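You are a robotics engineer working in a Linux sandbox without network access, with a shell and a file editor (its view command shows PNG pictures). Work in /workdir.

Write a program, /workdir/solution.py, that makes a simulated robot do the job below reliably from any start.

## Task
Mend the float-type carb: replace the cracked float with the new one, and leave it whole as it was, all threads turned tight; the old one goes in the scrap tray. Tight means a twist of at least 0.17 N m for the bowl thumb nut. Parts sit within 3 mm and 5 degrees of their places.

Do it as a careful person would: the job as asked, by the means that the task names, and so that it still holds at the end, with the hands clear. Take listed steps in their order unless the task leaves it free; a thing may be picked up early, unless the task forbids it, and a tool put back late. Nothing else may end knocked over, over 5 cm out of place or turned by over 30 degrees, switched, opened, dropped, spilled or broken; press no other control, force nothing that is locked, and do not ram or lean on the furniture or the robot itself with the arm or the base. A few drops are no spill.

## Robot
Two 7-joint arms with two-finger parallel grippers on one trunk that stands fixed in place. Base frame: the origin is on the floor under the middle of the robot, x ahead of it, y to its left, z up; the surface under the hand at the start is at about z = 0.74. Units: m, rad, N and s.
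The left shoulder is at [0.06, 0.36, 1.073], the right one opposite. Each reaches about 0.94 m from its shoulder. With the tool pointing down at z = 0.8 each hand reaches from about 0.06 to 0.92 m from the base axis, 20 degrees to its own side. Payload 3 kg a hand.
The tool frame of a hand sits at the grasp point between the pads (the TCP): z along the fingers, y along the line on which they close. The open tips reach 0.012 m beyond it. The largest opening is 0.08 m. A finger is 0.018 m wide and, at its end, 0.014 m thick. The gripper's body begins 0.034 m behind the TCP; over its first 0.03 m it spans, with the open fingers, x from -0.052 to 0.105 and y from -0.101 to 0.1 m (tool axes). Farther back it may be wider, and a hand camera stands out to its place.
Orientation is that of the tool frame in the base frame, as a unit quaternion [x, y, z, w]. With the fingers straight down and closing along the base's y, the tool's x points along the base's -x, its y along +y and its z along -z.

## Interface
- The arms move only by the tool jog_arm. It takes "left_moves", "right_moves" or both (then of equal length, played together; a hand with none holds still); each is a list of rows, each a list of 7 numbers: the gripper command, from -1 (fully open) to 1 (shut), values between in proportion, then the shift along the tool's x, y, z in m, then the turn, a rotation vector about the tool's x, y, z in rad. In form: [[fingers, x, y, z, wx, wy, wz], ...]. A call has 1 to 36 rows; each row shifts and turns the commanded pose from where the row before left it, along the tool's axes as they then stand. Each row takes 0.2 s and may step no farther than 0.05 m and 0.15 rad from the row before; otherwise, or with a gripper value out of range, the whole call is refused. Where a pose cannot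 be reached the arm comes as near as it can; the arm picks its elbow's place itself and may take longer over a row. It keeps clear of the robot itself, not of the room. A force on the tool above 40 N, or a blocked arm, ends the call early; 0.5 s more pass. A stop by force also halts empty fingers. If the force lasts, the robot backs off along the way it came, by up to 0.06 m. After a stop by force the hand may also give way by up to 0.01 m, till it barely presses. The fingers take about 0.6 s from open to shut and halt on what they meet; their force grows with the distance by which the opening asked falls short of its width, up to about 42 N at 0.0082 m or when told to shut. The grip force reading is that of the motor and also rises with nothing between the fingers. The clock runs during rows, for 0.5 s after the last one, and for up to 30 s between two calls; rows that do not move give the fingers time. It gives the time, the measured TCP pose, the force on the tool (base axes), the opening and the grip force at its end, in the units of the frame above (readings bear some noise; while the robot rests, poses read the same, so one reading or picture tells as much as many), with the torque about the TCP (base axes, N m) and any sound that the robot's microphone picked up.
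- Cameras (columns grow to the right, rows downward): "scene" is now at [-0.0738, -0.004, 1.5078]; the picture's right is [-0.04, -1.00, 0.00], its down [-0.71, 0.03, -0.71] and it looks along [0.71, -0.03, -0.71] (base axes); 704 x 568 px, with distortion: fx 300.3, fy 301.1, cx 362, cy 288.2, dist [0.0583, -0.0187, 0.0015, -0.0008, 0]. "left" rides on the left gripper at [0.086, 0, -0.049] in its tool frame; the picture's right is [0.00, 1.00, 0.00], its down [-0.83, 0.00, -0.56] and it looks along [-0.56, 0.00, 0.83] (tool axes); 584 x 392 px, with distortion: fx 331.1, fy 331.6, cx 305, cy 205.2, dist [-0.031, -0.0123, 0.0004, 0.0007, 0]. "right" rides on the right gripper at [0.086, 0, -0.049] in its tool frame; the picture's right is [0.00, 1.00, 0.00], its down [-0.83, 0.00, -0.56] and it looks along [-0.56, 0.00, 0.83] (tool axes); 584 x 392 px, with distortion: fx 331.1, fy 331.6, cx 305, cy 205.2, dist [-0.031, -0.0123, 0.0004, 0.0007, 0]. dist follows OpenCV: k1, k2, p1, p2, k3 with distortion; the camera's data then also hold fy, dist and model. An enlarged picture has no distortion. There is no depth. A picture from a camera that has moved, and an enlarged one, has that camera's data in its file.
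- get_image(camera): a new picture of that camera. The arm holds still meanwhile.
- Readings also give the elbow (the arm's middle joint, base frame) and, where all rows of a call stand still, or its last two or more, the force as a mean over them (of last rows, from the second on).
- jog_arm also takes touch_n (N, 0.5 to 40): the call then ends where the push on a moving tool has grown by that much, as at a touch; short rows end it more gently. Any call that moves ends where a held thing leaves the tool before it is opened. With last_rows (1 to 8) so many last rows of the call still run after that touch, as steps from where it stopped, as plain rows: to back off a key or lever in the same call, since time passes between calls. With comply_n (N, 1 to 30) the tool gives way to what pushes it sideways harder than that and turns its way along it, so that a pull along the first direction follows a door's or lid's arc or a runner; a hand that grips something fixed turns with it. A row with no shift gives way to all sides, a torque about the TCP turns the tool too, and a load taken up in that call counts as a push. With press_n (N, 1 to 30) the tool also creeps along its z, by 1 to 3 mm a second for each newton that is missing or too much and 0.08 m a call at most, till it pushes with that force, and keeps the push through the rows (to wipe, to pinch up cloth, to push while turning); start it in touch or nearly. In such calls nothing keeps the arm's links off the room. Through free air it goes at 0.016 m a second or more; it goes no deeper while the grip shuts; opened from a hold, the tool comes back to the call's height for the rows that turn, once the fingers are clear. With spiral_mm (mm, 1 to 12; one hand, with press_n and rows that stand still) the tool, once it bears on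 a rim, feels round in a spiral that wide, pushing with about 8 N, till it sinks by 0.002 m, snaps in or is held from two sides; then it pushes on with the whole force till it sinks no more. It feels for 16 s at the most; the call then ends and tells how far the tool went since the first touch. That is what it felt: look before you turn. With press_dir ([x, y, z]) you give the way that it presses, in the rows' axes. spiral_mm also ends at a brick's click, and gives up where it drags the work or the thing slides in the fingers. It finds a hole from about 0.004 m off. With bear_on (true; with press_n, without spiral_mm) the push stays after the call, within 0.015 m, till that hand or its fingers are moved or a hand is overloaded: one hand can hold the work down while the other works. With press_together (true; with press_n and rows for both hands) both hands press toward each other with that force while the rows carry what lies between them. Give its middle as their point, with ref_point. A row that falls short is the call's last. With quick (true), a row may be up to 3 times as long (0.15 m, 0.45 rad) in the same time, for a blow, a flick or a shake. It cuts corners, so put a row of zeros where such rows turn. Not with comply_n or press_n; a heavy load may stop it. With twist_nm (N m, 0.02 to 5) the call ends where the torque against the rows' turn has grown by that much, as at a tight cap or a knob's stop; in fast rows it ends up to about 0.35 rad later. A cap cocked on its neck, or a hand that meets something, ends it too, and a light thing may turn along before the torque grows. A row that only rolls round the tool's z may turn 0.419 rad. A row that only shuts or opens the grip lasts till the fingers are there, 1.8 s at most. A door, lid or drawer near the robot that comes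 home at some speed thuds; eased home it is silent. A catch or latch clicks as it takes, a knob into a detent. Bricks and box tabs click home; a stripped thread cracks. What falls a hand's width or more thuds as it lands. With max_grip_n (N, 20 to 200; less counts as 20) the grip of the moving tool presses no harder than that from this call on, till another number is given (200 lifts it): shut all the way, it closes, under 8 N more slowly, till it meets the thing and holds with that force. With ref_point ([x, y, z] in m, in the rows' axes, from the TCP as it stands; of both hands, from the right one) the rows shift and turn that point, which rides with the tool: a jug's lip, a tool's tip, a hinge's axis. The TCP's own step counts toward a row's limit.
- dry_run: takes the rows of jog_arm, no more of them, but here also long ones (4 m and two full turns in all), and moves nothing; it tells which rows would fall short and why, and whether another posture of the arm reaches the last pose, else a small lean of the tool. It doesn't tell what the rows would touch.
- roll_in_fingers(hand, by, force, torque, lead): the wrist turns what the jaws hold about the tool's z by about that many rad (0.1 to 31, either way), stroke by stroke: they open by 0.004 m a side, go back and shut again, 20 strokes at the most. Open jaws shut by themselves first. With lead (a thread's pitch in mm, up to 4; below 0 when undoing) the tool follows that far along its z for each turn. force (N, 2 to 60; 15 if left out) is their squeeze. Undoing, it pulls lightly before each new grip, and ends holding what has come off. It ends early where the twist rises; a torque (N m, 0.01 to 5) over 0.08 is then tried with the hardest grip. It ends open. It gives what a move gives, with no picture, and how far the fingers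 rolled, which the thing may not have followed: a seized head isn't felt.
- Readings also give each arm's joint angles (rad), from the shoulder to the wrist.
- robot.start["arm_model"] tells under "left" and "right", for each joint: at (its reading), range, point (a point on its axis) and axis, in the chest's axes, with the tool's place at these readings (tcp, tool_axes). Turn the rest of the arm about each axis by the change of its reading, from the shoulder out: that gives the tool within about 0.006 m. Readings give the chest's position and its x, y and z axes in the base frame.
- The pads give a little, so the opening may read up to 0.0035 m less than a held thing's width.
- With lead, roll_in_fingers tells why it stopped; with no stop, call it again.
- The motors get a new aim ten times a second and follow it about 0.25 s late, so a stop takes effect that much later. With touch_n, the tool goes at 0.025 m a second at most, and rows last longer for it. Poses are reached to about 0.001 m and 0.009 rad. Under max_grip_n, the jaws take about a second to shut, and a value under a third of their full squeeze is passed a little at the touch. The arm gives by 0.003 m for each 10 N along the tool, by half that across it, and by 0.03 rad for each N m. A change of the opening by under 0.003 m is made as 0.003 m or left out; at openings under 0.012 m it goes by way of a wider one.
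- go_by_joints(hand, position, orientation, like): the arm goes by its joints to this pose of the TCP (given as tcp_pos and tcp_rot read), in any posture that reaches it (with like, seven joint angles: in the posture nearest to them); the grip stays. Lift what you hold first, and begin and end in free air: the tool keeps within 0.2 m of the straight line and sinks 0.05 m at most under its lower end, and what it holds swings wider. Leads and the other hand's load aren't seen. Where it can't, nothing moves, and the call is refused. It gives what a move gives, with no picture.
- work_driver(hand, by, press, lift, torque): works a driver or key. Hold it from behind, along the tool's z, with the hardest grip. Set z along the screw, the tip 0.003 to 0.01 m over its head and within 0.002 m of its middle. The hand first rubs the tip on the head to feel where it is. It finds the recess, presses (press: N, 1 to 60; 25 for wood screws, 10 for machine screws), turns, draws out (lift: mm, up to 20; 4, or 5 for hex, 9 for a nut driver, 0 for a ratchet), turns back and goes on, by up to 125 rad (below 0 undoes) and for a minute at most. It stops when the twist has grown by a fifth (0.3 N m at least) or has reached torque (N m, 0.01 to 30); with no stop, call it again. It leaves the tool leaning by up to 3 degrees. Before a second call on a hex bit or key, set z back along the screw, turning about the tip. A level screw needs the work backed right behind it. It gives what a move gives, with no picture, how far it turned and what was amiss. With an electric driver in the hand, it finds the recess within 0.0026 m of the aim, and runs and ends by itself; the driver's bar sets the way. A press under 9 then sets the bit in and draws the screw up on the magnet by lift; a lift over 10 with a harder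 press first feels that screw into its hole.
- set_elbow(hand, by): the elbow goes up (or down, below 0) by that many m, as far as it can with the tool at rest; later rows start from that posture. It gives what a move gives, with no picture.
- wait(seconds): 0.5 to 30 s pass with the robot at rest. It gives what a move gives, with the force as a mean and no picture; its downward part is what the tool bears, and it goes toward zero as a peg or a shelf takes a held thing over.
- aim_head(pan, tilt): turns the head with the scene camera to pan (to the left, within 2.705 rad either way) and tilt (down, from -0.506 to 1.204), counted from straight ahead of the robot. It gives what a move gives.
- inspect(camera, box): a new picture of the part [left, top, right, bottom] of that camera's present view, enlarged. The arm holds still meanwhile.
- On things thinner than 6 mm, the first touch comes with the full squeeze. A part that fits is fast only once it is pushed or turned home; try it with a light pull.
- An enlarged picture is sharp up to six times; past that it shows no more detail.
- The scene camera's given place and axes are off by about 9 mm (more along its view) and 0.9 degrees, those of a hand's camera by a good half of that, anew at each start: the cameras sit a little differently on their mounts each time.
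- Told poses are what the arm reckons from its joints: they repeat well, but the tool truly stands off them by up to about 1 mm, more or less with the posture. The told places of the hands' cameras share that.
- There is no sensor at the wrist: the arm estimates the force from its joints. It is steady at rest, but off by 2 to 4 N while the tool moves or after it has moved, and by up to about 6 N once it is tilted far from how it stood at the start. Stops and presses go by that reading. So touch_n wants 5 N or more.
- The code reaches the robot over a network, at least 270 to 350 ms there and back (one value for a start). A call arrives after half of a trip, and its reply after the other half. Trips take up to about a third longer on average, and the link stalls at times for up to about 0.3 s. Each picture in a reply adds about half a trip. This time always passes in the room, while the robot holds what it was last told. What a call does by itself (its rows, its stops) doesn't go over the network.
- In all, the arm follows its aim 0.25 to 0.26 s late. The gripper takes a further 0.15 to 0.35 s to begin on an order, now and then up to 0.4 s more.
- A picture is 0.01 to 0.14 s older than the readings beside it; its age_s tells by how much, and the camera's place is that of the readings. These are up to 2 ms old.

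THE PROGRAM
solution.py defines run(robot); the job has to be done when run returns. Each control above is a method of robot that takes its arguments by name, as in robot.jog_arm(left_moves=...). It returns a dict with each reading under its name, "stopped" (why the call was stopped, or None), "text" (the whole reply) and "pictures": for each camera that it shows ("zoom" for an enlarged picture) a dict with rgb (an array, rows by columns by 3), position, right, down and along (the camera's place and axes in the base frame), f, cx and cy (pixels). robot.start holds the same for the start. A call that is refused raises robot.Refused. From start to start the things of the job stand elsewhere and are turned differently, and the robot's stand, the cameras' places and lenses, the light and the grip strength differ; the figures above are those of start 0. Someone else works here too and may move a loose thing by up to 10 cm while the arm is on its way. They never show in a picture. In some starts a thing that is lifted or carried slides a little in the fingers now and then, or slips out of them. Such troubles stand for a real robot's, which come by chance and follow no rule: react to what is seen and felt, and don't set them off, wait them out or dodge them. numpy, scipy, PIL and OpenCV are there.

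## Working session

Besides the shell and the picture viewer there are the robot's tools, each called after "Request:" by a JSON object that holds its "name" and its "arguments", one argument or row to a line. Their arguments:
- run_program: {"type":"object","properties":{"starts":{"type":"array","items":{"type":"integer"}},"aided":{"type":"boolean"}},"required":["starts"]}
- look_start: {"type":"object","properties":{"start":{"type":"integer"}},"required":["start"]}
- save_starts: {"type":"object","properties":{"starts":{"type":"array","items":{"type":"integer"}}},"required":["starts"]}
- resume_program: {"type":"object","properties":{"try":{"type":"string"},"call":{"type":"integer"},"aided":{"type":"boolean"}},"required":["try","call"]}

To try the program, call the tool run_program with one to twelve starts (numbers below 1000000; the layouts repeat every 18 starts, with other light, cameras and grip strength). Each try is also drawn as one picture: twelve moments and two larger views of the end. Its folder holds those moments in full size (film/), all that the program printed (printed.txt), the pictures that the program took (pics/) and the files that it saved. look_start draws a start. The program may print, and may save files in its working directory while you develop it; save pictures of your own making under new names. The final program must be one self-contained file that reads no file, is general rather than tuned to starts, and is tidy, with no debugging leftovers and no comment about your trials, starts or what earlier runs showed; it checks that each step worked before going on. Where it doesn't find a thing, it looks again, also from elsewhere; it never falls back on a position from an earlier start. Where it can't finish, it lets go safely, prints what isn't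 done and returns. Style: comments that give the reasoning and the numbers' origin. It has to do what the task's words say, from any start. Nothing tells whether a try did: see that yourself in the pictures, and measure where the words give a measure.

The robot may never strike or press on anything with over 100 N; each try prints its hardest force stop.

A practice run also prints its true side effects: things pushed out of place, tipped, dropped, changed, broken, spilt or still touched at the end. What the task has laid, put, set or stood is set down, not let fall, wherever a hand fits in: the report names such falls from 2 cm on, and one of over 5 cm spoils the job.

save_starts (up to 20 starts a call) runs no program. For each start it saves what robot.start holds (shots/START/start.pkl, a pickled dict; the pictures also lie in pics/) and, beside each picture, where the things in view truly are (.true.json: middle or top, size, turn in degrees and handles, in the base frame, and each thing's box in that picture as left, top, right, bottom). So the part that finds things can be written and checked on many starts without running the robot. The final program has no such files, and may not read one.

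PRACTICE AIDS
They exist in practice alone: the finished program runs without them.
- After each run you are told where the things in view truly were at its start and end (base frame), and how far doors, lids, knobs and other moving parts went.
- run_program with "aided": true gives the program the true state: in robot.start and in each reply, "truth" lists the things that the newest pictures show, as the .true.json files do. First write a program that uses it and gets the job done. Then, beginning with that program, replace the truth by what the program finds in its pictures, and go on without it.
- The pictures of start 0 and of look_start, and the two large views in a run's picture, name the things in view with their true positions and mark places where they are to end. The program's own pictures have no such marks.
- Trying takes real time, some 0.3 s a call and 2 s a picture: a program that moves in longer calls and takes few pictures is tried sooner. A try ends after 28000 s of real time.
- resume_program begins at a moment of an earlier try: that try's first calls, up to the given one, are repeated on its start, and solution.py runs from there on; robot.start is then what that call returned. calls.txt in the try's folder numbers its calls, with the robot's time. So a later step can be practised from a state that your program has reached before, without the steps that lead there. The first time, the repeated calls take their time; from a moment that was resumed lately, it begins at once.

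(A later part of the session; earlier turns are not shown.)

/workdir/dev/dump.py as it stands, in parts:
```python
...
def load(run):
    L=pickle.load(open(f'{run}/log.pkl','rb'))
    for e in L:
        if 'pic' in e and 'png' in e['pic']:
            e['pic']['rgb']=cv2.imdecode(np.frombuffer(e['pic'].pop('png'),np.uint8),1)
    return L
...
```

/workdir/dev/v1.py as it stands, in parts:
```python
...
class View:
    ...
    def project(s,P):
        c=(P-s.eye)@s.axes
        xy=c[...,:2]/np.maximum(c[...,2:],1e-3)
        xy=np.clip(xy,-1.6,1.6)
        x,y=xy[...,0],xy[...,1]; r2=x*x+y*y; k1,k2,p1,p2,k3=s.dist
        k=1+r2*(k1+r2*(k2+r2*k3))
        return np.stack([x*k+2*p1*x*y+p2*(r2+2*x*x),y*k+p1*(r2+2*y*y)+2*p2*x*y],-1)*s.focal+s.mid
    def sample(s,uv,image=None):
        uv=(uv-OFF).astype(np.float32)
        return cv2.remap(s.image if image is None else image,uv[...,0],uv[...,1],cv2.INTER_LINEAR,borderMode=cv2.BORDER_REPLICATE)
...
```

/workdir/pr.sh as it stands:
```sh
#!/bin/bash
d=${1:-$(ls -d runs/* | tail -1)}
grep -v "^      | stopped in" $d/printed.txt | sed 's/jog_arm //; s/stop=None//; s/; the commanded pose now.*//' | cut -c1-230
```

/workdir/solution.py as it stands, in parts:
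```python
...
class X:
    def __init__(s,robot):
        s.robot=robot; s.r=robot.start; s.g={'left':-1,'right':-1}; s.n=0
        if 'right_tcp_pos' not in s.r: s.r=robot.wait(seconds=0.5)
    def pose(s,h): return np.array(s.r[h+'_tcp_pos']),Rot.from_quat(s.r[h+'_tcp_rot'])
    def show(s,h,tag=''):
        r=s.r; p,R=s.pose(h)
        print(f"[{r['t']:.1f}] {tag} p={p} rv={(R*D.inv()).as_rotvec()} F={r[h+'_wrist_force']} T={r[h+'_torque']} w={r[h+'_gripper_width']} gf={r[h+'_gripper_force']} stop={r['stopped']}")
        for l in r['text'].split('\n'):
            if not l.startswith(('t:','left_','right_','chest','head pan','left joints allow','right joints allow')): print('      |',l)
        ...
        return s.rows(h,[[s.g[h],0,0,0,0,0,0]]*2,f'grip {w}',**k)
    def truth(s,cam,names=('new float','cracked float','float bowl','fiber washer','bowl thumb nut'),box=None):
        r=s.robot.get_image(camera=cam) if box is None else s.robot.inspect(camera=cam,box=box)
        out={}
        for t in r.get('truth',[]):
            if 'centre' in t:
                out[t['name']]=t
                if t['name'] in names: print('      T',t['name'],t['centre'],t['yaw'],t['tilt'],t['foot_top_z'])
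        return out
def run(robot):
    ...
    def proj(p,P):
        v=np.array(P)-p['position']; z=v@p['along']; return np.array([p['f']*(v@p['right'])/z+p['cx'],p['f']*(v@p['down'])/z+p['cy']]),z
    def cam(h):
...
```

View /workdir/pics/m.png

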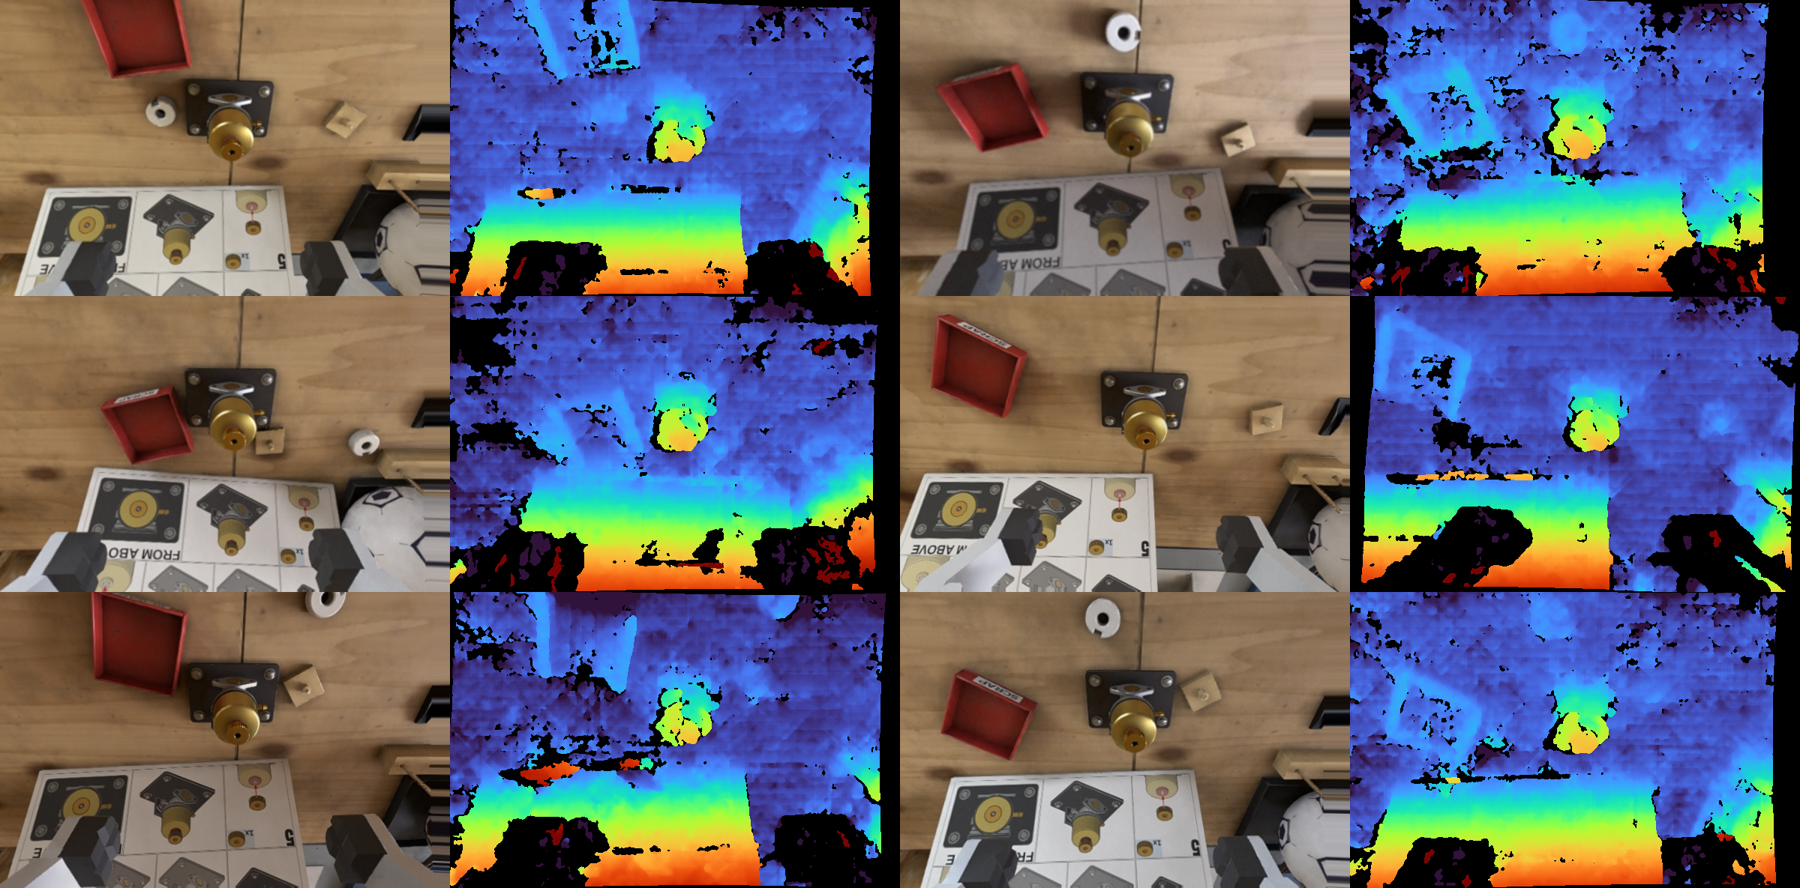

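```bash
cd /workdir; cat runs/*/printed.txt | grep "^      |" | sed 's/[-0-9.]\+/#/g' | cut -c1-420 | sort | uniq -c | sort -rn | head -20; cat dev/e8.py | head -60; bash pr.sh runs/008_start0 | head -50 | cut -c1-200
```

```text
     33       | stops so far: #, the hardest at # N
     25       | stopped in row # (left hand): the force on the tool changed by as much as was asked; the commanded pose now lies on the row's line, as far along as the tool got
     16       | stopped in row # (left hand): the torque grew by the amount asked; the commanded pose is now the measured one
     13       | stopped in row # (right hand): the force on the tool changed by as much as was asked; the commanded pose now lies on the row's line, as far along as the tool got
      9       | strokes: #
      9       | fingers rolled: #
      1       | stopped: the twist at the wrist rose to the torque asked for
      1       | stopped: it has come off its thread and is still held
      1       | stopped in row # (right hand): the force on the tool passed its limit at # N (the readings are from after the stop); the commanded pose is now the measured one
def run(robot):
    x=X(robot); h='left'; x.g[h]=1
    def T(n=['bowl thumb nut'],box=None): return x.truth(h,names=n,box=box)
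    def stroke(a,g,step,**k):
        n=int(np.ceil(abs(a)/step-1e-6))
        return x.rows(h,[[g,0,0,0,0,0,a/n]]*n,f'stroke {a} {k}',**k)
    for i in range(6):
        stroke(-0.1,1,0.02); T()
    print('tighten again')
    for i in range(12):
        stroke(0.1,1,0.02); T()
    stroke(1.0,1,0.1); T()
    print('twist levels on the tight nut')
    for tw in [0.2,0.3,0.4,0.5,0.6]:
        x.grip(h,0.034)
        y=(x.pose(h)[1]*D.inv()).as_rotvec()[2]
        stroke(y-0.5,x.g[h],0.3)
        print('free:'); stroke(1.0,x.g[h],0.1,twist_nm=tw)
        x.grip(h,0)
        stroke(1.0,1,0.1,twist_nm=tw); T()
    print('undo')
    x.grip(h,0.034); x.grip(h,0)
    for i in range(8):
        stroke(-0.1,1,0.02); T()
    print('pull')
    for i in range(8):
        x.rows(h,[[1,0,0,-0.002,0,0,0]],'pull')
        if x.r['stopped']: break
[396.8]  ->[0.67 0.05 0.9 ] p=[0.6699 0.0506 0.9001] rv=[-0.006 -0.004  0.006] F=[1.6, -1.6, 0.3] T=[0.16, 0.19, 0.04] w=0.0 gf=32.6 
[398.8]  ->[0.642 0.144 0.9  ] p=[0.6424 0.144  0.9014] rv=[ 0.      0.0041 -0.7042] F=[1.9, -2.7, 0.5] T=[0.34, 0.13, -0.03] w=0.04 gf=0.1 
[400.4]  ->[0.642 0.144 0.755] p=[0.6425 0.1432 0.7549] rv=[ 0.0041  0.002  -0.7023] F=[-0.3, -2.5, 1.0] T=[0.16, -0.06, 0.17] w=0.04 gf=0.0 
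[402.0] grip 0 p=[0.6423 0.144  0.7543] rv=[ 0.0041  0.002  -0.7023] F=[1.1, -1.9, 0.6] T=[0.13, 0.04, 0.11] w=0.0232 gf=42.1 
      T bowl thumb nut [0.642, 0.144, 0.747] 15.0 0 [0.74, 0.754]
[404.1]  ->[0.642 0.144 0.88 ] p=[0.6416 0.1443 0.8804] rv=[-0.0061 -0.0041 -0.6916] F=[1.2, -2.7, -0.8] T=[0.28, 0.07, -0.06] w=0.0232 gf=41.9 
[407.3]  ->[0.67 0.05 0.88] p=[0.6698 0.0499 0.8792] rv=[0.0062 0.     0.8915] F=[-0.4, -2.2, -0.1] T=[0.13, 0.09, 0.01] w=0.0232 gf=42.1 
[408.3]  ->[0.67 0.05 0.87] p=[0.6697 0.0501 0.8702] rv=[-0.0021  0.0041  0.904 ] F=[1.5, -3.0, 1.2] T=[0.39, 0.1, 0.13] w=0.0232 gf=42.1 
      T bowl thumb nut [0.669, 0.05, 0.863] 107.0 0 [0.856, 0.87]
[410.4]  ->[0.67 0.05 0.85] p=[0.6701 0.05   0.8607] rv=[-0.0021  0.      0.9041] F=[1.7, -1.9, 1.8] T=[0.31, 0.07, 0.14] w=0.0232 gf=42.4 stop=stopped in row 1 (left hand): the force on the tool chan
      T bowl thumb nut [0.67, 0.05, 0.853] 107.0 0 [0.846, 0.86]
[414.5] stroke 4.0 p=[0.67   0.0499 0.8599] rv=[ 0.0062  0.     -3.1076] F=[0.3, -1.5, 4.7] T=[0.22, 0.21, 0.22] w=0.0232 gf=41.7 
      T bowl thumb nut [0.67, 0.05, 0.853] -123.0 0 [0.846, 0.86]
[417.0] grip 0.034 p=[0.67   0.0499 0.8599] rv=[ 0.0062  0.     -3.1096] F=[1.2, -1.8, 1.4] T=[0.14, 0.16, 0.2] w=0.0343 gf=0.1 
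[419.8] stroke -4.0 p=[0.6702 0.0503 0.8587] rv=[ 0.0021 -0.0041  0.913 ] F=[1.4, -1.0, 0.4] T=[0.04, 0.04, 0.06] w=0.0343 gf=0.0 
[421.4] grip 0 p=[0.6701 0.0501 0.8586] rv=[ 0.0021 -0.0021  0.9023] F=[1.2, -1.4, -0.1] T=[0.16, 0.08, 0.11] w=0.0235 gf=42.2 
[424.2] stroke 4.0 p=[0.6698 0.0498 0.8581] rv=[ 0.0062  0.     -3.1036] F=[0.8, -1.7, 3.3] T=[0.17, 0.16, 0.03] w=0.0235 gf=42.2 
      T bowl thumb nut [0.67, 0.05, 0.852] 8.0 0 [0.845, 0.859]
[426.3] grip 0.034 p=[0.6699 0.0497 0.857 ] rv=[ 0.0062  0.     -3.1016] F=[0.2, -2.1, 0.7] T=[0.18, -0.02, 0.08] w=0.0345 gf=0.0 
[429.1] stroke -4.0 p=[0.6694 0.0506 0.8569] rv=[-0.0021 -0.0041  0.9112] F=[1.1, -1.7, 0.1] T=[0.23, 0.1, 0.06] w=0.0345 gf=0.1 
[430.7] grip 0 p=[0.6702 0.05   0.8571] rv=[-0.0041 -0.0041  0.9022] F=[0.4, -1.8, 1.4] T=[0.17, 0.07, 0.05] w=0.023 gf=41.8 
[433.5] stroke 4.0 p=[0.6697 0.0499 0.8565] rv=[ 0.0062 -0.0031 -3.0996] F=[0.2, -3.5, 0.4] T=[0.23, 0.0, 0.08] w=0.023 gf=41.9 
      T bowl thumb nut [0.67, 0.05, 0.851] 138.0 0 [0.844, 0.858]
[435.6] grip 0.034 p=[0.6697 0.0499 0.8565] rv=[ 0.0062 -0.0031 -3.0976] F=[0.3, -2.9, 0.3] T=[0.26, -0.01, 0.09] w=0.034 gf=0.1 
[438.4] stroke -4.0 p=[0.6699 0.0501 0.8564] rv=[-0.0021 -0.0041  0.913 ] F=[0.7, -2.1, 2.0] T=[0.13, 0.06, -0.01] w=0.034 gf=0.0 
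[440.0] grip 0 p=[0.67   0.0502 0.8563] rv=[ 0.     -0.0041  0.904 ] F=[2.2, -2.8, 1.8] T=[0.17, 0.09, 0.02] w=0.0235 gf=42.4 
[443.2] stroke 4.0 p=[0.6696 0.05   0.8559] rv=[ 0.0093 -0.0031 -3.0976] F=[1.5, -1.2, 3.5] T=[0.16, 0.2, 0.0] w=0.0235 gf=42.4 
      T bowl thumb nut [0.67, 0.05, 0.851] -91.0 0 [0.844, 0.858]
[445.1] grip 0.034 p=[0.6696 0.0502 0.8555] rv=[ 0.0093 -0.0031 -3.0976] F=[2.3, -1.3, 0.9] T=[0.17, 0.21, 0.02] w=0.0345 gf=0.0 
[447.9] stroke -4.0 p=[0.6696 0.0501 0.8551] rv=[-0.0041 -0.0041  0.904 ] F=[0.6, -1.1, 0.3] T=[0.17, 0.07, 0.17] w=0.0345 gf=0.0 
[449.5] grip 0 p=[0.6701 0.0498 0.8555] rv=[-0.0041 -0.0062  0.8978] F=[2.3, -2.7, -0.1] T=[0.13, 0.04, 0.09] w=0.0232 gf=41.9 
[452.3] stroke 4.0 p=[0.6702 0.05   0.8549] rv=[ 0.0093 -0.0031 -3.0976] F=[0.0, -2.5, 3.0] T=[0.37, 0.14, 0.02] w=0.0232 gf=42.4 
      T bowl thumb nut [0.67, 0.05, 0.85] 40.0 0 [0.843, 0.857]
[454.3] grip 0.034 p=[0.67   0.0501 0.8544] rv=[ 0.0093 -0.0031 -3.0996] F=[1.0, -3.3, 0.1] T=[0.46, 0.1, 0.01] w=0.0343 gf=0.0 
[457.1] stroke -4.0 p=[0.6702 0.0508 0.8542] rv=[ 0.     -0.0021  0.9067] F=[2.1, -2.7, 1.2] T=[0.34, 0.23, 0.1] w=0.0343 gf=0.0 
[458.7] grip 0 p=[0.6703 0.0501 0.8542] rv=[ 0.     -0.0021  0.9005] F=[2.5, -3.4, 0.7] T=[0.21, 0.19, 0.07] w=0.023 gf=42.3 
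[461.5] stroke 4.0 p=[0.6697 0.0499 0.8538] rv=[ 0.0031  0.0031 -3.1036] F=[1.2, -1.2, -0.3] T=[0.27, 0.06, -0.03] w=0.023 gf=42.0 
      T bowl thumb nut [0.67, 0.05, 0.849] 170.0 0 [0.842, 0.856]
[463.6] grip 0.034 p=[0.6697 0.0499 0.8538] rv=[ 0.0031  0.0031 -3.0996] F=[1.1, -1.5, -0.2] T=[0.28, 0.11, 0.0] w=0.034 gf=0.1 
[466.5] stroke -4.0 p=[0.6699 0.0504 0.8535] rv=[ 0.0041 -0.0021  0.9049] F=[1.7, -1.7, 0.2] T=[0.16, 0.14, 0.1] w=0.034 gf=0.1 
[468.1] grip 0 p=[0.6702 0.0502 0.8535] rv=[ 0.0021 -0.0021  0.9023] F=[1.2, -1.6, 0.2] T=[0.1, -0.03, 0.07] w=0.0235 gf=41.7 
[471.1] stroke 4.0 p=[0.6695 0.0498 0.8527] rv=[ 0.0093  0.     -3.0996] F=[1.0, -3.2, 0.9] T=[0.26, 0.0, 0.03] w=0.0235 gf=41.7 
      T bowl thumb nut [0.67, 0.05, 0.849] -59.0 0 [0.842, 0.856]
[473.0] grip 0.034 p=[0.6695 0.0498 0.8527] rv=[ 0.0093  0.0031 -3.0996] F=[0.9, -1.8, 0.7] T=[0.21, 0.06, 0.02] w=0.0336 gf=0.0 
[475.8] stroke -4.0 p=[0.6696 0.0503 0.8514] rv=[ 0.0021 -0.0041  0.9067] F=[1.1, -3.0, -0.1] T=[0.43, 0.15, 0.17] w=0.0336 gf=0.0 
[477.2] grip 0 p=[0.67   0.0496 0.852 ] rv=[ 0.     -0.0062  0.9022] F=[2.7, -3.5, -0.1] T=[0.22, 0.01, 0.09] w=0.023 gf=42.4 
[480.1] stroke 4.0 p=[0.6701 0.0497 0.8514] rv=[ 0.0093  0.0031 -3.1016] F=[1.4, -2.3, 0.8] T=[0.37, 0.22, 0.04] w=0.023 gf=41.7 
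      T bowl thumb nut [0.67, 0.05, 0.848] 74.0 0 [0.841, 0.855]
[482.0] grip 0.034 p=[0.6701 0.0498 0.8515] rv=[ 0.0093  0.0031 -3.1016] F=[2.2, -2.7, 0.5] T=[0.35, 0.2, 0.05] w=0.034 gf=0.0 
[484.8] stroke -4.0 p=[0.6697 0.0499 0.8514] rv=[ 0.0021 -0.0041  0.9085] F=[0.1, -1.7, 0.2] T=[0.11, 0.01, -0.03] w=0.034 gf=0.1 
```

```bash
cd /workdir; cat > dev/t3.py <<'E'
import sys,pickle,time; sys.path.insert(0,'dev')
from v1 import *; from dump import load
from PIL import Image
M=pickle.load(open('dev/mounts.pkl','rb'))
st=5; L=load(f'runs/011_start{st}')
C=np.array([t['centre'] for e in L for t in e['truth'] if t['name']=='float bowl'][0][:2])
V={e['tag']:View(e['pic'],Rot.from_quat(e['read'][e['cam']+'_tcp_rot']),M[st]) for e in L[2:12]}
def pane(v,P):
    im=v.sample(v.project(P),v.pic['rgb']).copy()
    for k in range(0,601,40):
        im[k,::3]=(0,255,255) if k!=300 else (255,0,0); im[::3,k]=(0,255,255)
    im[300,::2]=(255,0,0); im[::2,300]=(255,0,0)
    return im
a=np.arange(-300,301)*0.00025; u,w=np.meshgrid(a,a)
ims=[]
ims.append(pane(V['st0'],np.stack([C[0]-w,C[1]-u,0*u+0.746],-1)))
ims.append(pane(V['cal5'],np.stack([C[0]-0.036+0*u,C[1]-u,0.795-w],-1)))
ims.append(pane(V['cal3'],np.stack([C[0]+0.034+0*u,C[1]-u,0.795-w],-1)))
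ims.append(pane(V['cal5'],np.stack([C[0]+0*u,C[1]-u,0.795-w],-1)))
ims.append(pane(V['cal4'],np.stack([C[0]-w,C[1]-u,0*u+0.785],-1)))
ims.append(pane(V['cal2'],np.stack([C[0]-w,C[1]-u,0*u+0.785],-1)))
Image.fromarray(np.vstack([np.hstack(ims[:3]),np.hstack(ims[3:])])).save('pics/m.png')
E
python dev/t3.py
```

```text
(no output)
```

View /workdir/pics/m.png

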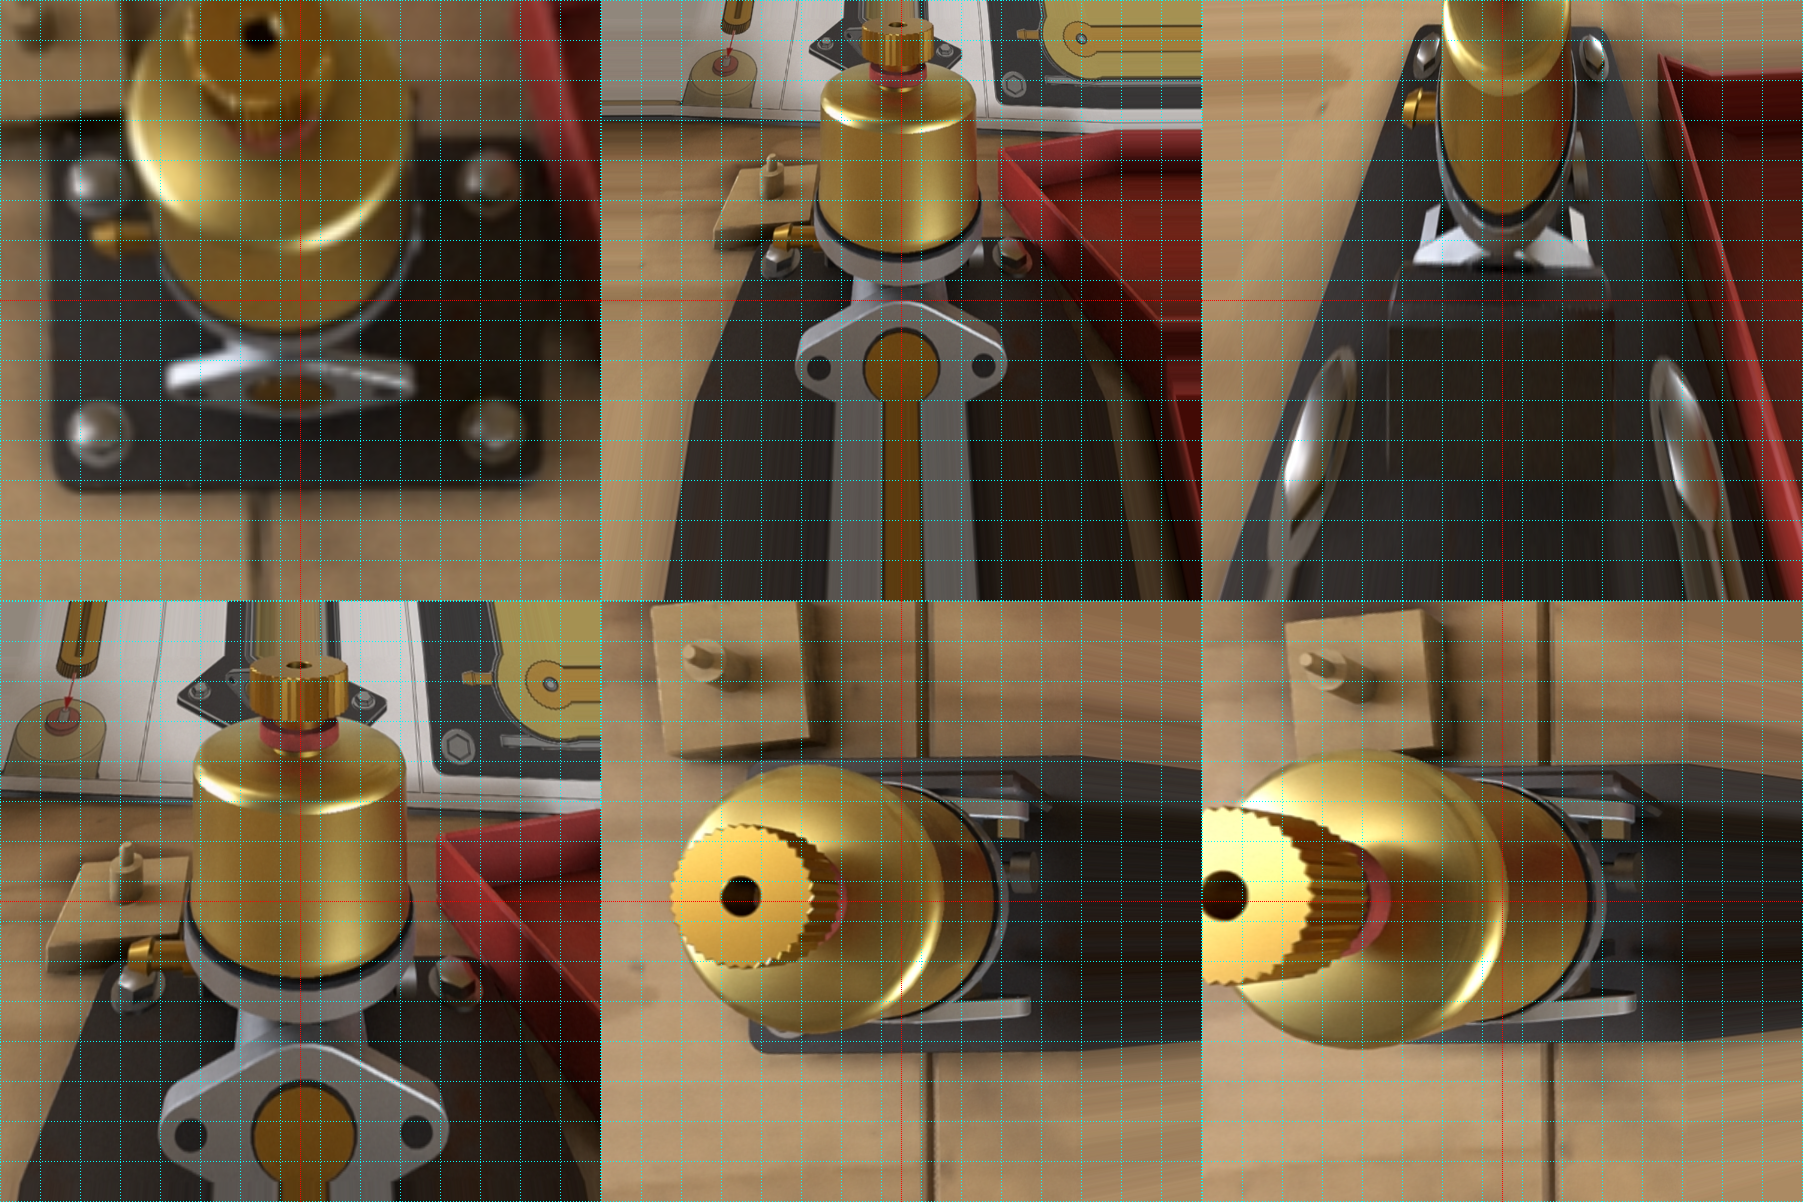

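```bash
cd /workdir; bash pr.sh runs/009_start0 | tail -12 | cut -c1-170;  bash pr.sh runs/009_start0 | head -44 | cut -c1-170 | sed 's/rv=\[[^]]* \([-0-9.]*\) *\]/yaw=\1/' | awk '/^ /{printf "   nut %s\n",$8; next}{printf "%s",$0}' | cut -c1-150; python - <<'E'
import sys,json; sys.path.insert(0,'dev')
import v1; from v1 import *
def L(f):
    p=json.load(open(f+'.json')); p['rgb']=cv2.imread(f+'.png')[...,::-1].copy(); return View(p)
for fa,fb in(('004_start0/pics/052_left','004_start0/pics/053_zoom'),('007_start0/pics/110_left','007_start0/pics/111_zoom')):
  a,b=L('runs/'+fa),L('runs/'+fb); print(b.focal,b.mid,b.axes[:,2],a.axes[:,2])
  h,w=b.image.shape[:2]; u,v=np.meshgrid(np.arange(w),np.arange(h))
  for off in(0,0.5):
    v1.OFF=off
    P=b.eye+np.stack([(u+off-b.mid[0])/b.focal[0],(v+off-b.mid[1])/b.focal[1],0*u+1],-1)@b.axes.T
    I=a.sample(a.project(P)).mean(2); J=cv2.GaussianBlur(b.image.mean(2),(0,0),2)
    print(off,cv2.findTransformECC(J,I,np.eye(2,3,dtype=np.float32),cv2.MOTION_TRANSLATION)[1][:,2])
E
```

```text
      T bowl thumb nut [0.67, 0.05, 0.847] 121.0 0 [0.84, 0.854]
[620.6] stroke -1.0 {} p=[0.6701 0.0501 0.8496] rv=[-0.0065 -0.0022  1.3498] F=[0.8, -1.2, 1.6] T=[0.17, 0.08, 0.0] w=0.023 gf=42.3 
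      T bowl thumb nut [0.67, 0.05, 0.848] 179.0 0 [0.841, 0.855]
[636.2] roll_in_fingers  p=[0.6701 0.05   0.8493] rv=[ 0.     -0.0022  1.3938] F=[0.2, -2.3, -0.2] T=[0.29, -0.06, -0.04] w=0.0361 gf=0.0 stop=the twist at the wrist rose
      | fingers rolled: 0.733
      | strokes: 2
      | stopped: the twist at the wrist rose to the torque asked for
      T bowl thumb nut [0.67, 0.05, 0.847] 125.0 0 [0.84, 0.854]
[646.2] roll_in_fingers  p=[0.6697 0.0506 0.8488] rv=[ 0.0022  0.     -1.6047] F=[0.2, -0.4, 1.5] T=[0.07, -0.05, 0.04] w=0.0366 gf=0.0 
      | fingers rolled: 3.002
      | strokes: 2
      T bowl thumb nut [0.67, 0.05, 0.847] 123.0 0 [0.84, 0.854]
[498.3] stroke 1.0 {} p=[0.6697 0.0499 0.8496] yaw=-0.102 F=[-0.3, -0.2, 2.3] T=[0.31, 0.17, -0.09] w=0.0235 gf=42.1    nut 146.0
[500.1] stroke 0.72 {'twist_nm': 0.1} p=[0.6697 0.0499 0.8496] yaw=-0.1161 F=[0.1, -0.4, 2.9] T=[0.09, 0.23, 0.03] w=0.0235 gf=41.4 stop=stopped in ro
[502.2] grip 0.034 p=[0.6697 0.0499 0.8496] yaw=-0.1161 F=[1.5, -1.5, 1.7] T=[0.13, 0.16, 0.04] w=0.0345 gf=0.0 [503.3] stroke -0.3 {} p=[0.6699 0.050
[510.0] grip 0.034 p=[0.6696 0.0501 0.8497] yaw=0.082 F=[1.0, -1.6, -0.2] T=[0.21, 0.13, 0.02] w=0.034 gf=0.1 [511.0] stroke -0.3 {} p=[0.6697 0.0505 
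[519.9] grip 0.034 p=[0.6698 0.0501 0.8499] yaw=0.1782 F=[1.1, -2.0, 0.8] T=[0.24, 0.16, 0.12] w=0.0343 gf=0.2 [520.9] stroke -0.3 {} p=[0.6698 0.0501
[532.0] grip 0.034 p=[0.6696 0.0501 0.8499] yaw=0.1822 F=[1.9, -2.2, -0.3] T=[0.22, 0.15, 0.05] w=0.0343 gf=0.0 [533.0] stroke -0.3 {} p=[0.6696 0.05 
[543.5] grip 0.034 p=[0.6699 0.0501 0.8499] yaw=0.1641 F=[1.2, -3.1, 0.1] T=[0.18, 0.11, 0.02] w=0.034 gf=0.0 [544.5] stroke -0.3 {} p=[0.6698 0.05   
[560.4] grip 0.034 p=[0.6703 0.0498 0.8499] yaw=-0.3175 F=[1.5, -2.5, 1.0] T=[0.32, 0.08, 0.16] w=0.034 gf=0.0 [561.4] stroke -0.3 {} p=[0.6705 0.0505
[574.5] grip 0.034 p=[0.67   0.0502 0.8495] yaw= F=[1.0, -1.3, 1.3] T=[0.13, 0.01, -0.04] w=0.0343 gf=0.0 [575.5] stroke -0.3 {} p=[0.6702 0.0505 0.84
[955.7 955.7] [292.3 -65.7] [ 0.5613 -0.0071 -0.8275] [ 0.5608 -0.0067 -0.8279]
0 [-0.7334987 -0.080716 ]
0.5 [0.2373007 0.8666273]
[1290.9 1290.9] [292.1 411.5] [ 0.5195  0.2117 -0.8279] [ 0.5189  0.212  -0.8282]
0 [-0.02027462 -0.6826812 ]
0.5 [1.4507128 0.7733787]
```

```bash
cd /workdir; grep -l pull runs/*/printed.txt; for r in 006 010; do bash pr.sh runs/${r}_start0 | grep pull | cut -c1-170; done; bash pr.sh runs/010_start0 | grep -A1 "twist_nm" | cut -c1-190 | grep -v "^--" | sed 's/p=\[[^]]*\]//; s/stop=stopped in/STOP/' | cut -c1-150
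```

```text
runs/010_start0/printed.txt
pull
[135.8] pull p=[0.6699 0.05   0.8548] rv=[ 0.      0.002  -0.6979] F=[1.9, -3.5, -3.9] T=[0.37, -0.01, 0.01] w=0.023 gf=42.2 
[136.8] pull p=[0.6699 0.05   0.8548] rv=[ 0.      0.002  -0.6979] F=[2.5, -3.6, -9.3] T=[0.3, 0.04, 0.05] w=0.023 gf=41.7 
[137.8] pull p=[0.6699 0.05   0.8548] rv=[ 0.      0.002  -0.6979] F=[2.5, -3.9, -14.9] T=[0.26, 0.01, 0.03] w=0.023 gf=42.3 
[138.8] pull p=[0.6698 0.05   0.8549] rv=[ 0.002   0.0041 -0.7004] F=[2.9, -4.5, -20.2] T=[0.29, 0.05, -0.03] w=0.023 gf=41.7 
[139.8] pull p=[0.6698 0.0501 0.8566] rv=[ 0.      0.0041 -0.6979] F=[2.1, -3.1, -21.1] T=[0.25, 0.12, -0.07] w=0.023 gf=41.8 
[140.8] pull p=[0.6697 0.05   0.8587] rv=[ 0.      0.0041 -0.7004] F=[0.6, -3.2, -20.1] T=[0.31, 0.06, -0.13] w=0.023 gf=41.9 
[141.8] pull p=[0.6696 0.0503 0.8613] rv=[ 0.      0.0041 -0.6979] F=[2.3, -3.2, -20.5] T=[0.28, 0.15, -0.19] w=0.0228 gf=42.2 
[142.8] pull p=[0.6696 0.0504 0.8628] rv=[ 0.      0.0041 -0.6979] F=[2.6, -3.4, -20.6] T=[0.31, 0.23, -0.2] w=0.0225 gf=41.9 
[67.8] stroke 1.0 {'twist_nm': 0.2}  rv=[0.    0.    0.104] F=[0.2, -1.4, 0.7] T=[0.25, -0.02, 0.09] w=0.0336 gf=0.0 STOP row 5 (left hand): the torqu
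[69.4] grip 0  rv=[0.    0.    0.106] F=[0.1, -2.0, 1.3] T=[0.35, 0.01, 0.17] w=0.0232 gf=42.2 
[70.5] stroke 1.0 {'twist_nm': 0.2}  rv=[0.    0.002 0.096] F=[0.2, -0.8, 0.1] T=[0.04, -0.01, 0.04] w=0.0232 gf=41.5 STOP row 2 (left hand): the torq
      T bowl thumb nut [0.67, 0.05, 0.847] -124.0 0 [0.84, 0.854]
[76.6] stroke 1.0 {'twist_nm': 0.3}  rv=[-0.002   0.     -0.5011] F=[-0.1, -1.4, -0.2] T=[0.27, -0.01, 0.05] w=0.0343 gf=0.1 
[78.4] grip 0  rv=[-0.002  -0.002  -0.4972] F=[-1.4, -1.9, 0.8] T=[0.23, 0.05, 0.08] w=0.0235 gf=42.3 
[79.6] stroke 1.0 {'twist_nm': 0.3}  rv=[ 0.      0.     -0.5239] F=[0.5, -1.2, 0.3] T=[0.01, -0.02, 0.11] w=0.0235 gf=42.2 STOP row 2 (left hand): th
      T bowl thumb nut [0.67, 0.05, 0.847] -124.0 0 [0.84, 0.854]
[86.0] stroke 1.0 {'twist_nm': 0.4}  rv=[ 0.002  -0.004  -0.4972] F=[2.6, -1.8, 1.0] T=[0.23, 0.28, 0.04] w=0.0345 gf=0.0 
[87.6] grip 0  rv=[ 0.002  -0.004  -0.4929] F=[1.2, -1.3, 2.2] T=[0.29, 0.27, 0.01] w=0.0235 gf=42.1 
[90.0] stroke 1.0 {'twist_nm': 0.4}  rv=[-0.0021 -0.0041 -0.9201] F=[1.8, -1.2, -0.1] T=[0.11, 0.13, 0.09] w=0.023 gf=42.4 STOP row 6 (left hand): the
      T bowl thumb nut [0.67, 0.05, 0.847] -124.0 0 [0.84, 0.854]
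[96.8] stroke 1.0 {'twist_nm': 0.5}  rv=[ 0.002   0.     -0.5035] F=[2.2, -1.0, 1.9] T=[0.13, 0.23, -0.08] w=0.034 gf=0.0 
[98.4] grip 0  rv=[ 0.    -0.002 -0.503] F=[1.3, -0.7, 2.3] T=[0.06, 0.15, -0.06] w=0.0232 gf=42.3 
[100.7] stroke 1.0 {'twist_nm': 0.5}  rv=[-0.0021 -0.0042 -0.9318] F=[0.7, -1.9, 1.3] T=[0.16, 0.11, 0.06] w=0.023 gf=41.5 STOP row 6 (left hand): the
      T bowl thumb nut [0.67, 0.05, 0.847] -124.0 0 [0.84, 0.854]
[107.2] stroke 1.0 {'twist_nm': 0.6}  rv=[-0.002  -0.002  -0.5055] F=[1.1, -2.2, -0.1] T=[0.1, 0.14, 0.04] w=0.034 gf=0.0 
[108.9] grip 0  rv=[-0.002 -0.004 -0.503] F=[-0.6, -1.6, 1.8] T=[0.16, 0.09, 0.04] w=0.0232 gf=41.9 
[112.9] stroke 1.0 {'twist_nm': 0.6}  rv=[ 0.     0.    -1.493] F=[3.0, -0.5, 1.4] T=[0.07, 0.38, 0.42] w=0.023 gf=41.9 
      T bowl thumb nut [0.67, 0.05, 0.847] -125.0 0 [0.84, 0.854]
```

```bash
cd /workdir; cat > dev/main.py <<'E'
"""Replaces the cracked float of a float-type carb."""
from dataclasses import dataclass
from typing import Callable, Optional

import cv2
import numpy as np
from scipy.optimize import least_squares
from scipy.spatial.transform import Rotation as Rot

MM = 0.001
UP = np.array([0.0, 0.0, 1.0])
DOWN = Rot.from_quat([0, 1, 0, 0])

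TIP = 0.0123
TRAVEL = 0.16
STUD_TIP = 0.108
PITCH = 0.001
PLATE = (-0.041, 0.048, 0.062, 0.006)
TRAY_SIDE, TRAY_RIM, TRAY_FLOOR = 0.098, 0.028, 0.004


class Stuck(Exception):
    """A step that cannot be finished."""


def ramp(value, zero, one):
    return np.clip((value - zero) / (one - zero), 0, 1)


def wrap(angle):
    return (angle + np.pi) % (2 * np.pi) - np.pi


def about_z(angle):
    return Rot.from_rotvec(np.multiply.outer(angle, UP))


def orientation(yaw, tilt=0.0):
    return about_z(yaw) * DOWN * Rot.from_rotvec([0, tilt, 0])


def at(xy, z):
    xy = np.asarray(xy, float)[..., :2]
    return np.concatenate([xy, np.full(xy.shape[:-1] + (1,), z)], -1)


def apart(a, b):
    return np.linalg.norm(np.asarray(a)[..., :2] - np.asarray(b)[..., :2], axis=-1)


def grid(centre, half, step):
    a = np.arange(-half, half + step / 2, step)
    return np.stack(np.meshgrid(centre[0] + a, centre[1] + a, indexing='ij'), -1)


def circle(radius, count=36):
    a = np.linspace(0, 2 * np.pi, count, endpoint=False)
    return radius * np.c_[np.cos(a), np.sin(a), 0 * a]


def polyline(corners, step):
    """Points along a chain of straight edges, and the edges' directions there."""
    points, tangents = [], []
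    for a, b in zip(np.array(corners[:-1], float), np.array(corners[1:], float)):
        length = np.linalg.norm(b - a)
        points.append(np.linspace(a, b, int(length / step) + 2))
        tangents.append(np.tile((b - a) / length, (len(points[-1]), 1)))
    return np.concatenate(points), np.concatenate(tangents)


def rectangle(x0, x1, half_y, z):
    return [(x0, -half_y, z), (x1, -half_y, z), (x1, half_y, z), (x0, half_y, z), (x0, -half_y, z)]


# ---------------------------------------------------------------- the parts

def is_white(light, red, yellow):
    return ramp(red + yellow, -0.08, -0.22) * ramp(red, 0.1, 0.0)


def is_red(light, red, yellow):
    return ramp(red, 0.25, 0.45) * ramp(yellow - red, 0.0, -0.3)


def is_brass(light, red, yellow):
    return ramp(yellow, 0.15, 0.35) * ramp(red, 0.6, 0.45)


def is_shiny_brass(light, red, yellow):
    return np.maximum(is_brass(light, red, yellow), ramp(light, 0.2, 0.4) * ramp(yellow - red, -0.05, 0.05))


def is_brown(light, red, yellow):
    return ramp(red, 0.0, 0.1) * ramp(red, 0.7, 0.5) * ramp(yellow, 0.8, 0.6)


SMOOTH, SHARP, FAINT = 0, 1, 2


@dataclass(eq=False)
class Part:
    name: str
    profile: np.ndarray
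    rings: tuple
    colour: Callable
    width: float
    grip: float
    seat: float
    guided: float
    pos: Optional[np.ndarray] = None
    notch: float = 0.0

    def __post_init__(self):
        self.profile = np.array(self.profile) * [MM, MM, 1]
        self.rings = np.array(self.rings) * MM
        self.radius, self.height = self.profile[:, :2].max(0)

    def outline(self, eye):
        """Points and directions of the edges that an eye sees; all in the part's own frame."""
        run = np.diff(self.profile[:, :2], axis=0)
        normals = np.r_[[[0, -1]], run[:, ::-1] * [1, -1], [[-1, 0]]]
        points, tangents = [], []
        for i, (r, z, kind) in enumerate(self.profile):
            out = circle(1, max(40, int(2 * np.pi * r / (1.2 * MM))))
            ring = r * out + z * UP
            a, b = (((eye - ring) * (n[0] * out + n[1] * UP)).sum(1) > 0 for n in normals[i:i + 2])
            seen = ((a | b) if kind == SHARP else (a ^ b)) & (kind != FAINT)
            points.append(ring[seen])
            tangents.append(np.cross(UP, out[seen]))
        (r, low, _), high = self.profile[0], self.profile[1, 1]
        for side in (-1, 1):
            angle = np.arctan2(eye[1], eye[0]) + side * np.arccos(min(r / np.hypot(*eye[:2]), 1))
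            flank = polyline([(r, 0, low), (r, 0, high)], 1.2 * MM)
            points.append(about_z(angle).apply(flank[0]))
            tangents.append(flank[1])
        return np.concatenate(points), np.concatenate(tangents)


def make_parts():
    nut = Part('thumb nut', [(11.6, 4, SHARP), (11.6, 14, SHARP), (3.2, 14, SHARP)],
               ((11.6, 14), (3.2, 14)), is_shiny_brass, 0.0232, 0.0135, 0.100, STUD_TIP)
    washer = Part('fibre washer', [(10, 0, SHARP), (10, 4, SHARP), (3.3, 4, SHARP)],
                  ((10, 4), (3.3, 4)), is_red, 0.0187, TIP, 0.096, STUD_TIP)
    bowl = Part('float bowl', [(26.6, 0, SHARP), (26.6, 31, SMOOTH), (26.1, 33, SMOOTH), (24.6, 34.5, SMOOTH),
                               (22.6, 35, SMOOTH), (6, 35, FAINT), (6, 38, FAINT), (3.4, 38, SHARP)],
                ((26.4, 32), (3.4, 38)), is_shiny_brass, 0.0529, 0.030, 0.058, STUD_TIP - 0.035)
    old, new = (Part(name, [(19.8, 1.5, SMOOTH), (19.8, 17.5, SMOOTH), (18.3, 19, SMOOTH), (8, 19, FAINT),
                            (6.5, 17.5, SHARP)],
                     ((19.3, 18), (6.5, 17.5)), colour, 0.0387, 0.020, 0.062, 0.095)
                for name, colour in (('cracked float', is_brown), ('new float', is_white)))
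    return nut, washer, bowl, old, new


# ---------------------------------------------------------------- seeing

class View:
    """A picture with the geometry of its camera."""

    def __init__(self, picture, tool=Rot.identity(), mount=np.zeros(6), wood=None):
        self.picture, self.tool, self.wood = picture, tool, wood
        self.image = picture['rgb'].astype(np.float32)
        self.focal = np.array([picture['f'], picture.get('fy', picture['f'])])
        self.remount(mount)

    def remount(self, mount):
        """Corrects the told camera pose by a shift and a turn, both in the tool's axes."""
        told = np.array([self.picture[key] for key in ('right', 'down', 'along')]).T
        self.eye = self.picture['position'] + self.tool.apply(mount[:3])
        self.axes = Rot.from_rotvec(self.tool.apply(mount[3:])).as_matrix() @ told

    def local(self, points):
        return (points - self.eye) @ self.axes

    def scale(self, point):
        """Pixels per metre at a point."""
        return self.focal[0] / max(self.local(point)[2], 0.03)

    def project(self, points):
        local = self.local(points)
        x, y = (np.clip(local[..., i] / np.maximum(local[..., 2], MM), -1.6, 1.6) for i in (0, 1))
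        k1, k2, p1, p2, k3 = self.picture.get('dist', [0] * 5)
        rr = x * x + y * y
        k = 1 + rr * (k1 + rr * (k2 + rr * k3))
        bent = np.stack([x * k + 2 * p1 * x * y + p2 * (rr + 2 * x * x),
                         y * k + 2 * p2 * x * y + p1 * (rr + 2 * y * y)], -1)
        return bent * self.focal + [self.picture['cx'], self.picture['cy']]

    def inside(self, pixels, margin=2):
        return ((pixels > margin) & (pixels < np.array(self.image.shape[1::-1]) - 1 - margin)).all(-1)

    def sample(self, pixels, image=None):
        return cv2.remap(self.image if image is None else image, pixels.astype(np.float32), None,
                         cv2.INTER_LINEAR, borderMode=cv2.BORDER_REPLICATE)

    def normals(self, points, tangents):
        """The pixels of edge points, and the edges' normals in the picture."""
        pixels = self.project(points)
        along = self.project(points + 0.1 * MM * tangents) - pixels
        return pixels, along[:, ::-1] * [-1, 1] / (np.linalg.norm(along, axis=1, keepdims=True) + 1e-9)

    def learn_wood(self, around):
        pixels = self.project(at(grid(around, 0.25, 0.005), around[2]))
        self.wood = np.median(np.log(self.sample(pixels) + 8)[self.inside(pixels)], axis=0)

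    def colours(self, points):
        """Lightness, redness and yellowness at a 2-D array of points, against those of the bench."""
        r, g, b = np.moveaxis(np.log(self.sample(self.project(points)) + 8) - self.wood, -1, 0)
        return (r + g + b) / 3, r - g, g - b


def ring_mean(field, inner, outer, step):
    """The mean of a map over a ring round each of its cells."""
    reach = np.linalg.norm(grid((0, 0), int(outer / step) * step, step), axis=-1)
    kernel = (reach >= inner) & (reach <= outer)
    return cv2.filter2D(field.astype(np.float32), -1, kernel / kernel.sum(), borderType=cv2.BORDER_CONSTANT)


def ring_match(view, cells, z, radius, step):
    """For each cell of a level grid: how well the picture's edges run along a circle round it (up to 1)."""
    pixels = view.project(at(cells, z))
    seen = view.inside(pixels)
    if not seen.any():
        return np.zeros(seen.shape)
    gx, gy = np.gradient(cv2.GaussianBlur(view.sample(pixels), (0, 0), 1.0), axis=(0, 1))
    power = (gx * gx + gy * gy).sum(-1)
    edge = ((gx + 1j * gy) ** 2).sum(-1) / (power + 4 * np.median(power[seen]) + 1) * seen
    offset = grid((0, 0), int(radius / step) + 2, 1) @ [1, 1j]
    kernel = np.maximum(0, 1 - abs(abs(offset) - radius / step))
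    kernel = kernel / kernel.sum() * np.exp(2j * np.angle(offset))
    return sum(cv2.filter2D(f(edge).astype(np.float32), -1, f(kernel), borderType=cv2.BORDER_CONSTANT)
               for f in (np.real, np.imag))


def peaks(score, cells, count, spacing):
    score = score.copy()
    for _ in range(count):
        best = np.unravel_index(score.argmax(), score.shape)
        yield score[best], cells[best]
        score[apart(cells, cells[best]) < spacing] = -1


@dataclass
class Sighting:
    pos: np.ndarray
    lean: np.ndarray
    edges: float
    colour: float


def fit(view, part, pos, spread, reach=1.2 * MM):
    """Draws the part's outline onto the picture's edges."""
    top = part.height * UP
    points, tangents = part.outline(view.eye - pos)
    scale = view.scale(pos + top)
    image = cv2.GaussianBlur(view.image, (0, 0), max(0.7, 0.12 * MM * scale))
    prior = np.array(spread, float) ** -2

    def placed(pose, local):
        return pos + pose[:3] + top + Rot.from_rotvec([*pose[3:], 0]).apply(local - top)

    pose, row = np.zeros(5), np.arange(len(points))
    for span in (reach, 0.6 * reach, 0.5 * MM, 0.4 * MM):
        pixels, normals = view.normals(placed(pose, points), tangents)
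        slope = np.stack([((view.project(placed(pose + 1e-5 * e, points)) - pixels) * normals).sum(1) / 1e-5
                          for e in np.eye(5)], 1)
        window = max(span * scale, 2.0)
        steps = np.arange(-np.ceil(window) - 1, np.ceil(window) + 1.1, 0.5)
        strips = view.sample(pixels[:, None] + steps[:, None] * normals[:, None], image)
        edge = np.linalg.norm(np.gradient(strips, 0.5, axis=1), axis=2)
        middle = edge[:, 1:-1]
        merit = (middle >= edge[:, :-2]) * (middle > edge[:, 2:]) * np.sqrt(middle) \
            * np.exp(-0.5 * (steps[1:-1] / window) ** 2)
        best = merit.argmax(1) + 1
        before, peak, after = (edge[row, best + i] for i in (-1, 0, 1))
        offset = steps[best] + 0.25 * (before - after) / np.minimum(before - 2 * peak + after, -1e-6)
        seen = view.inside(pixels)
        trust = seen * (merit.max(1) > 0) * peak ** 2 / (peak ** 2 + 9)
        change = np.zeros(5)
        for tolerance in np.geomspace(window, max(0.7, 0.15 * MM * scale), 6):
            weight = trust / (1 + ((offset - slope @ change) / tolerance) ** 2) ** 2 / 9
            change = np.linalg.solve(slope.T @ (weight[:, None] * slope) + np.diag(prior),
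                                     slope.T @ (weight * offset) - prior * pose)
        pose = pose + change
    close = abs(offset - slope @ change) < max(1.0, 0.3 * MM * scale)
    face = placed(pose, circle(0.7 * part.radius) + top)
    shown = view.inside(view.project(face))
    colour = (part.colour(*view.colours(face[None]))[0] * shown).sum() / max(shown.sum(), 1)
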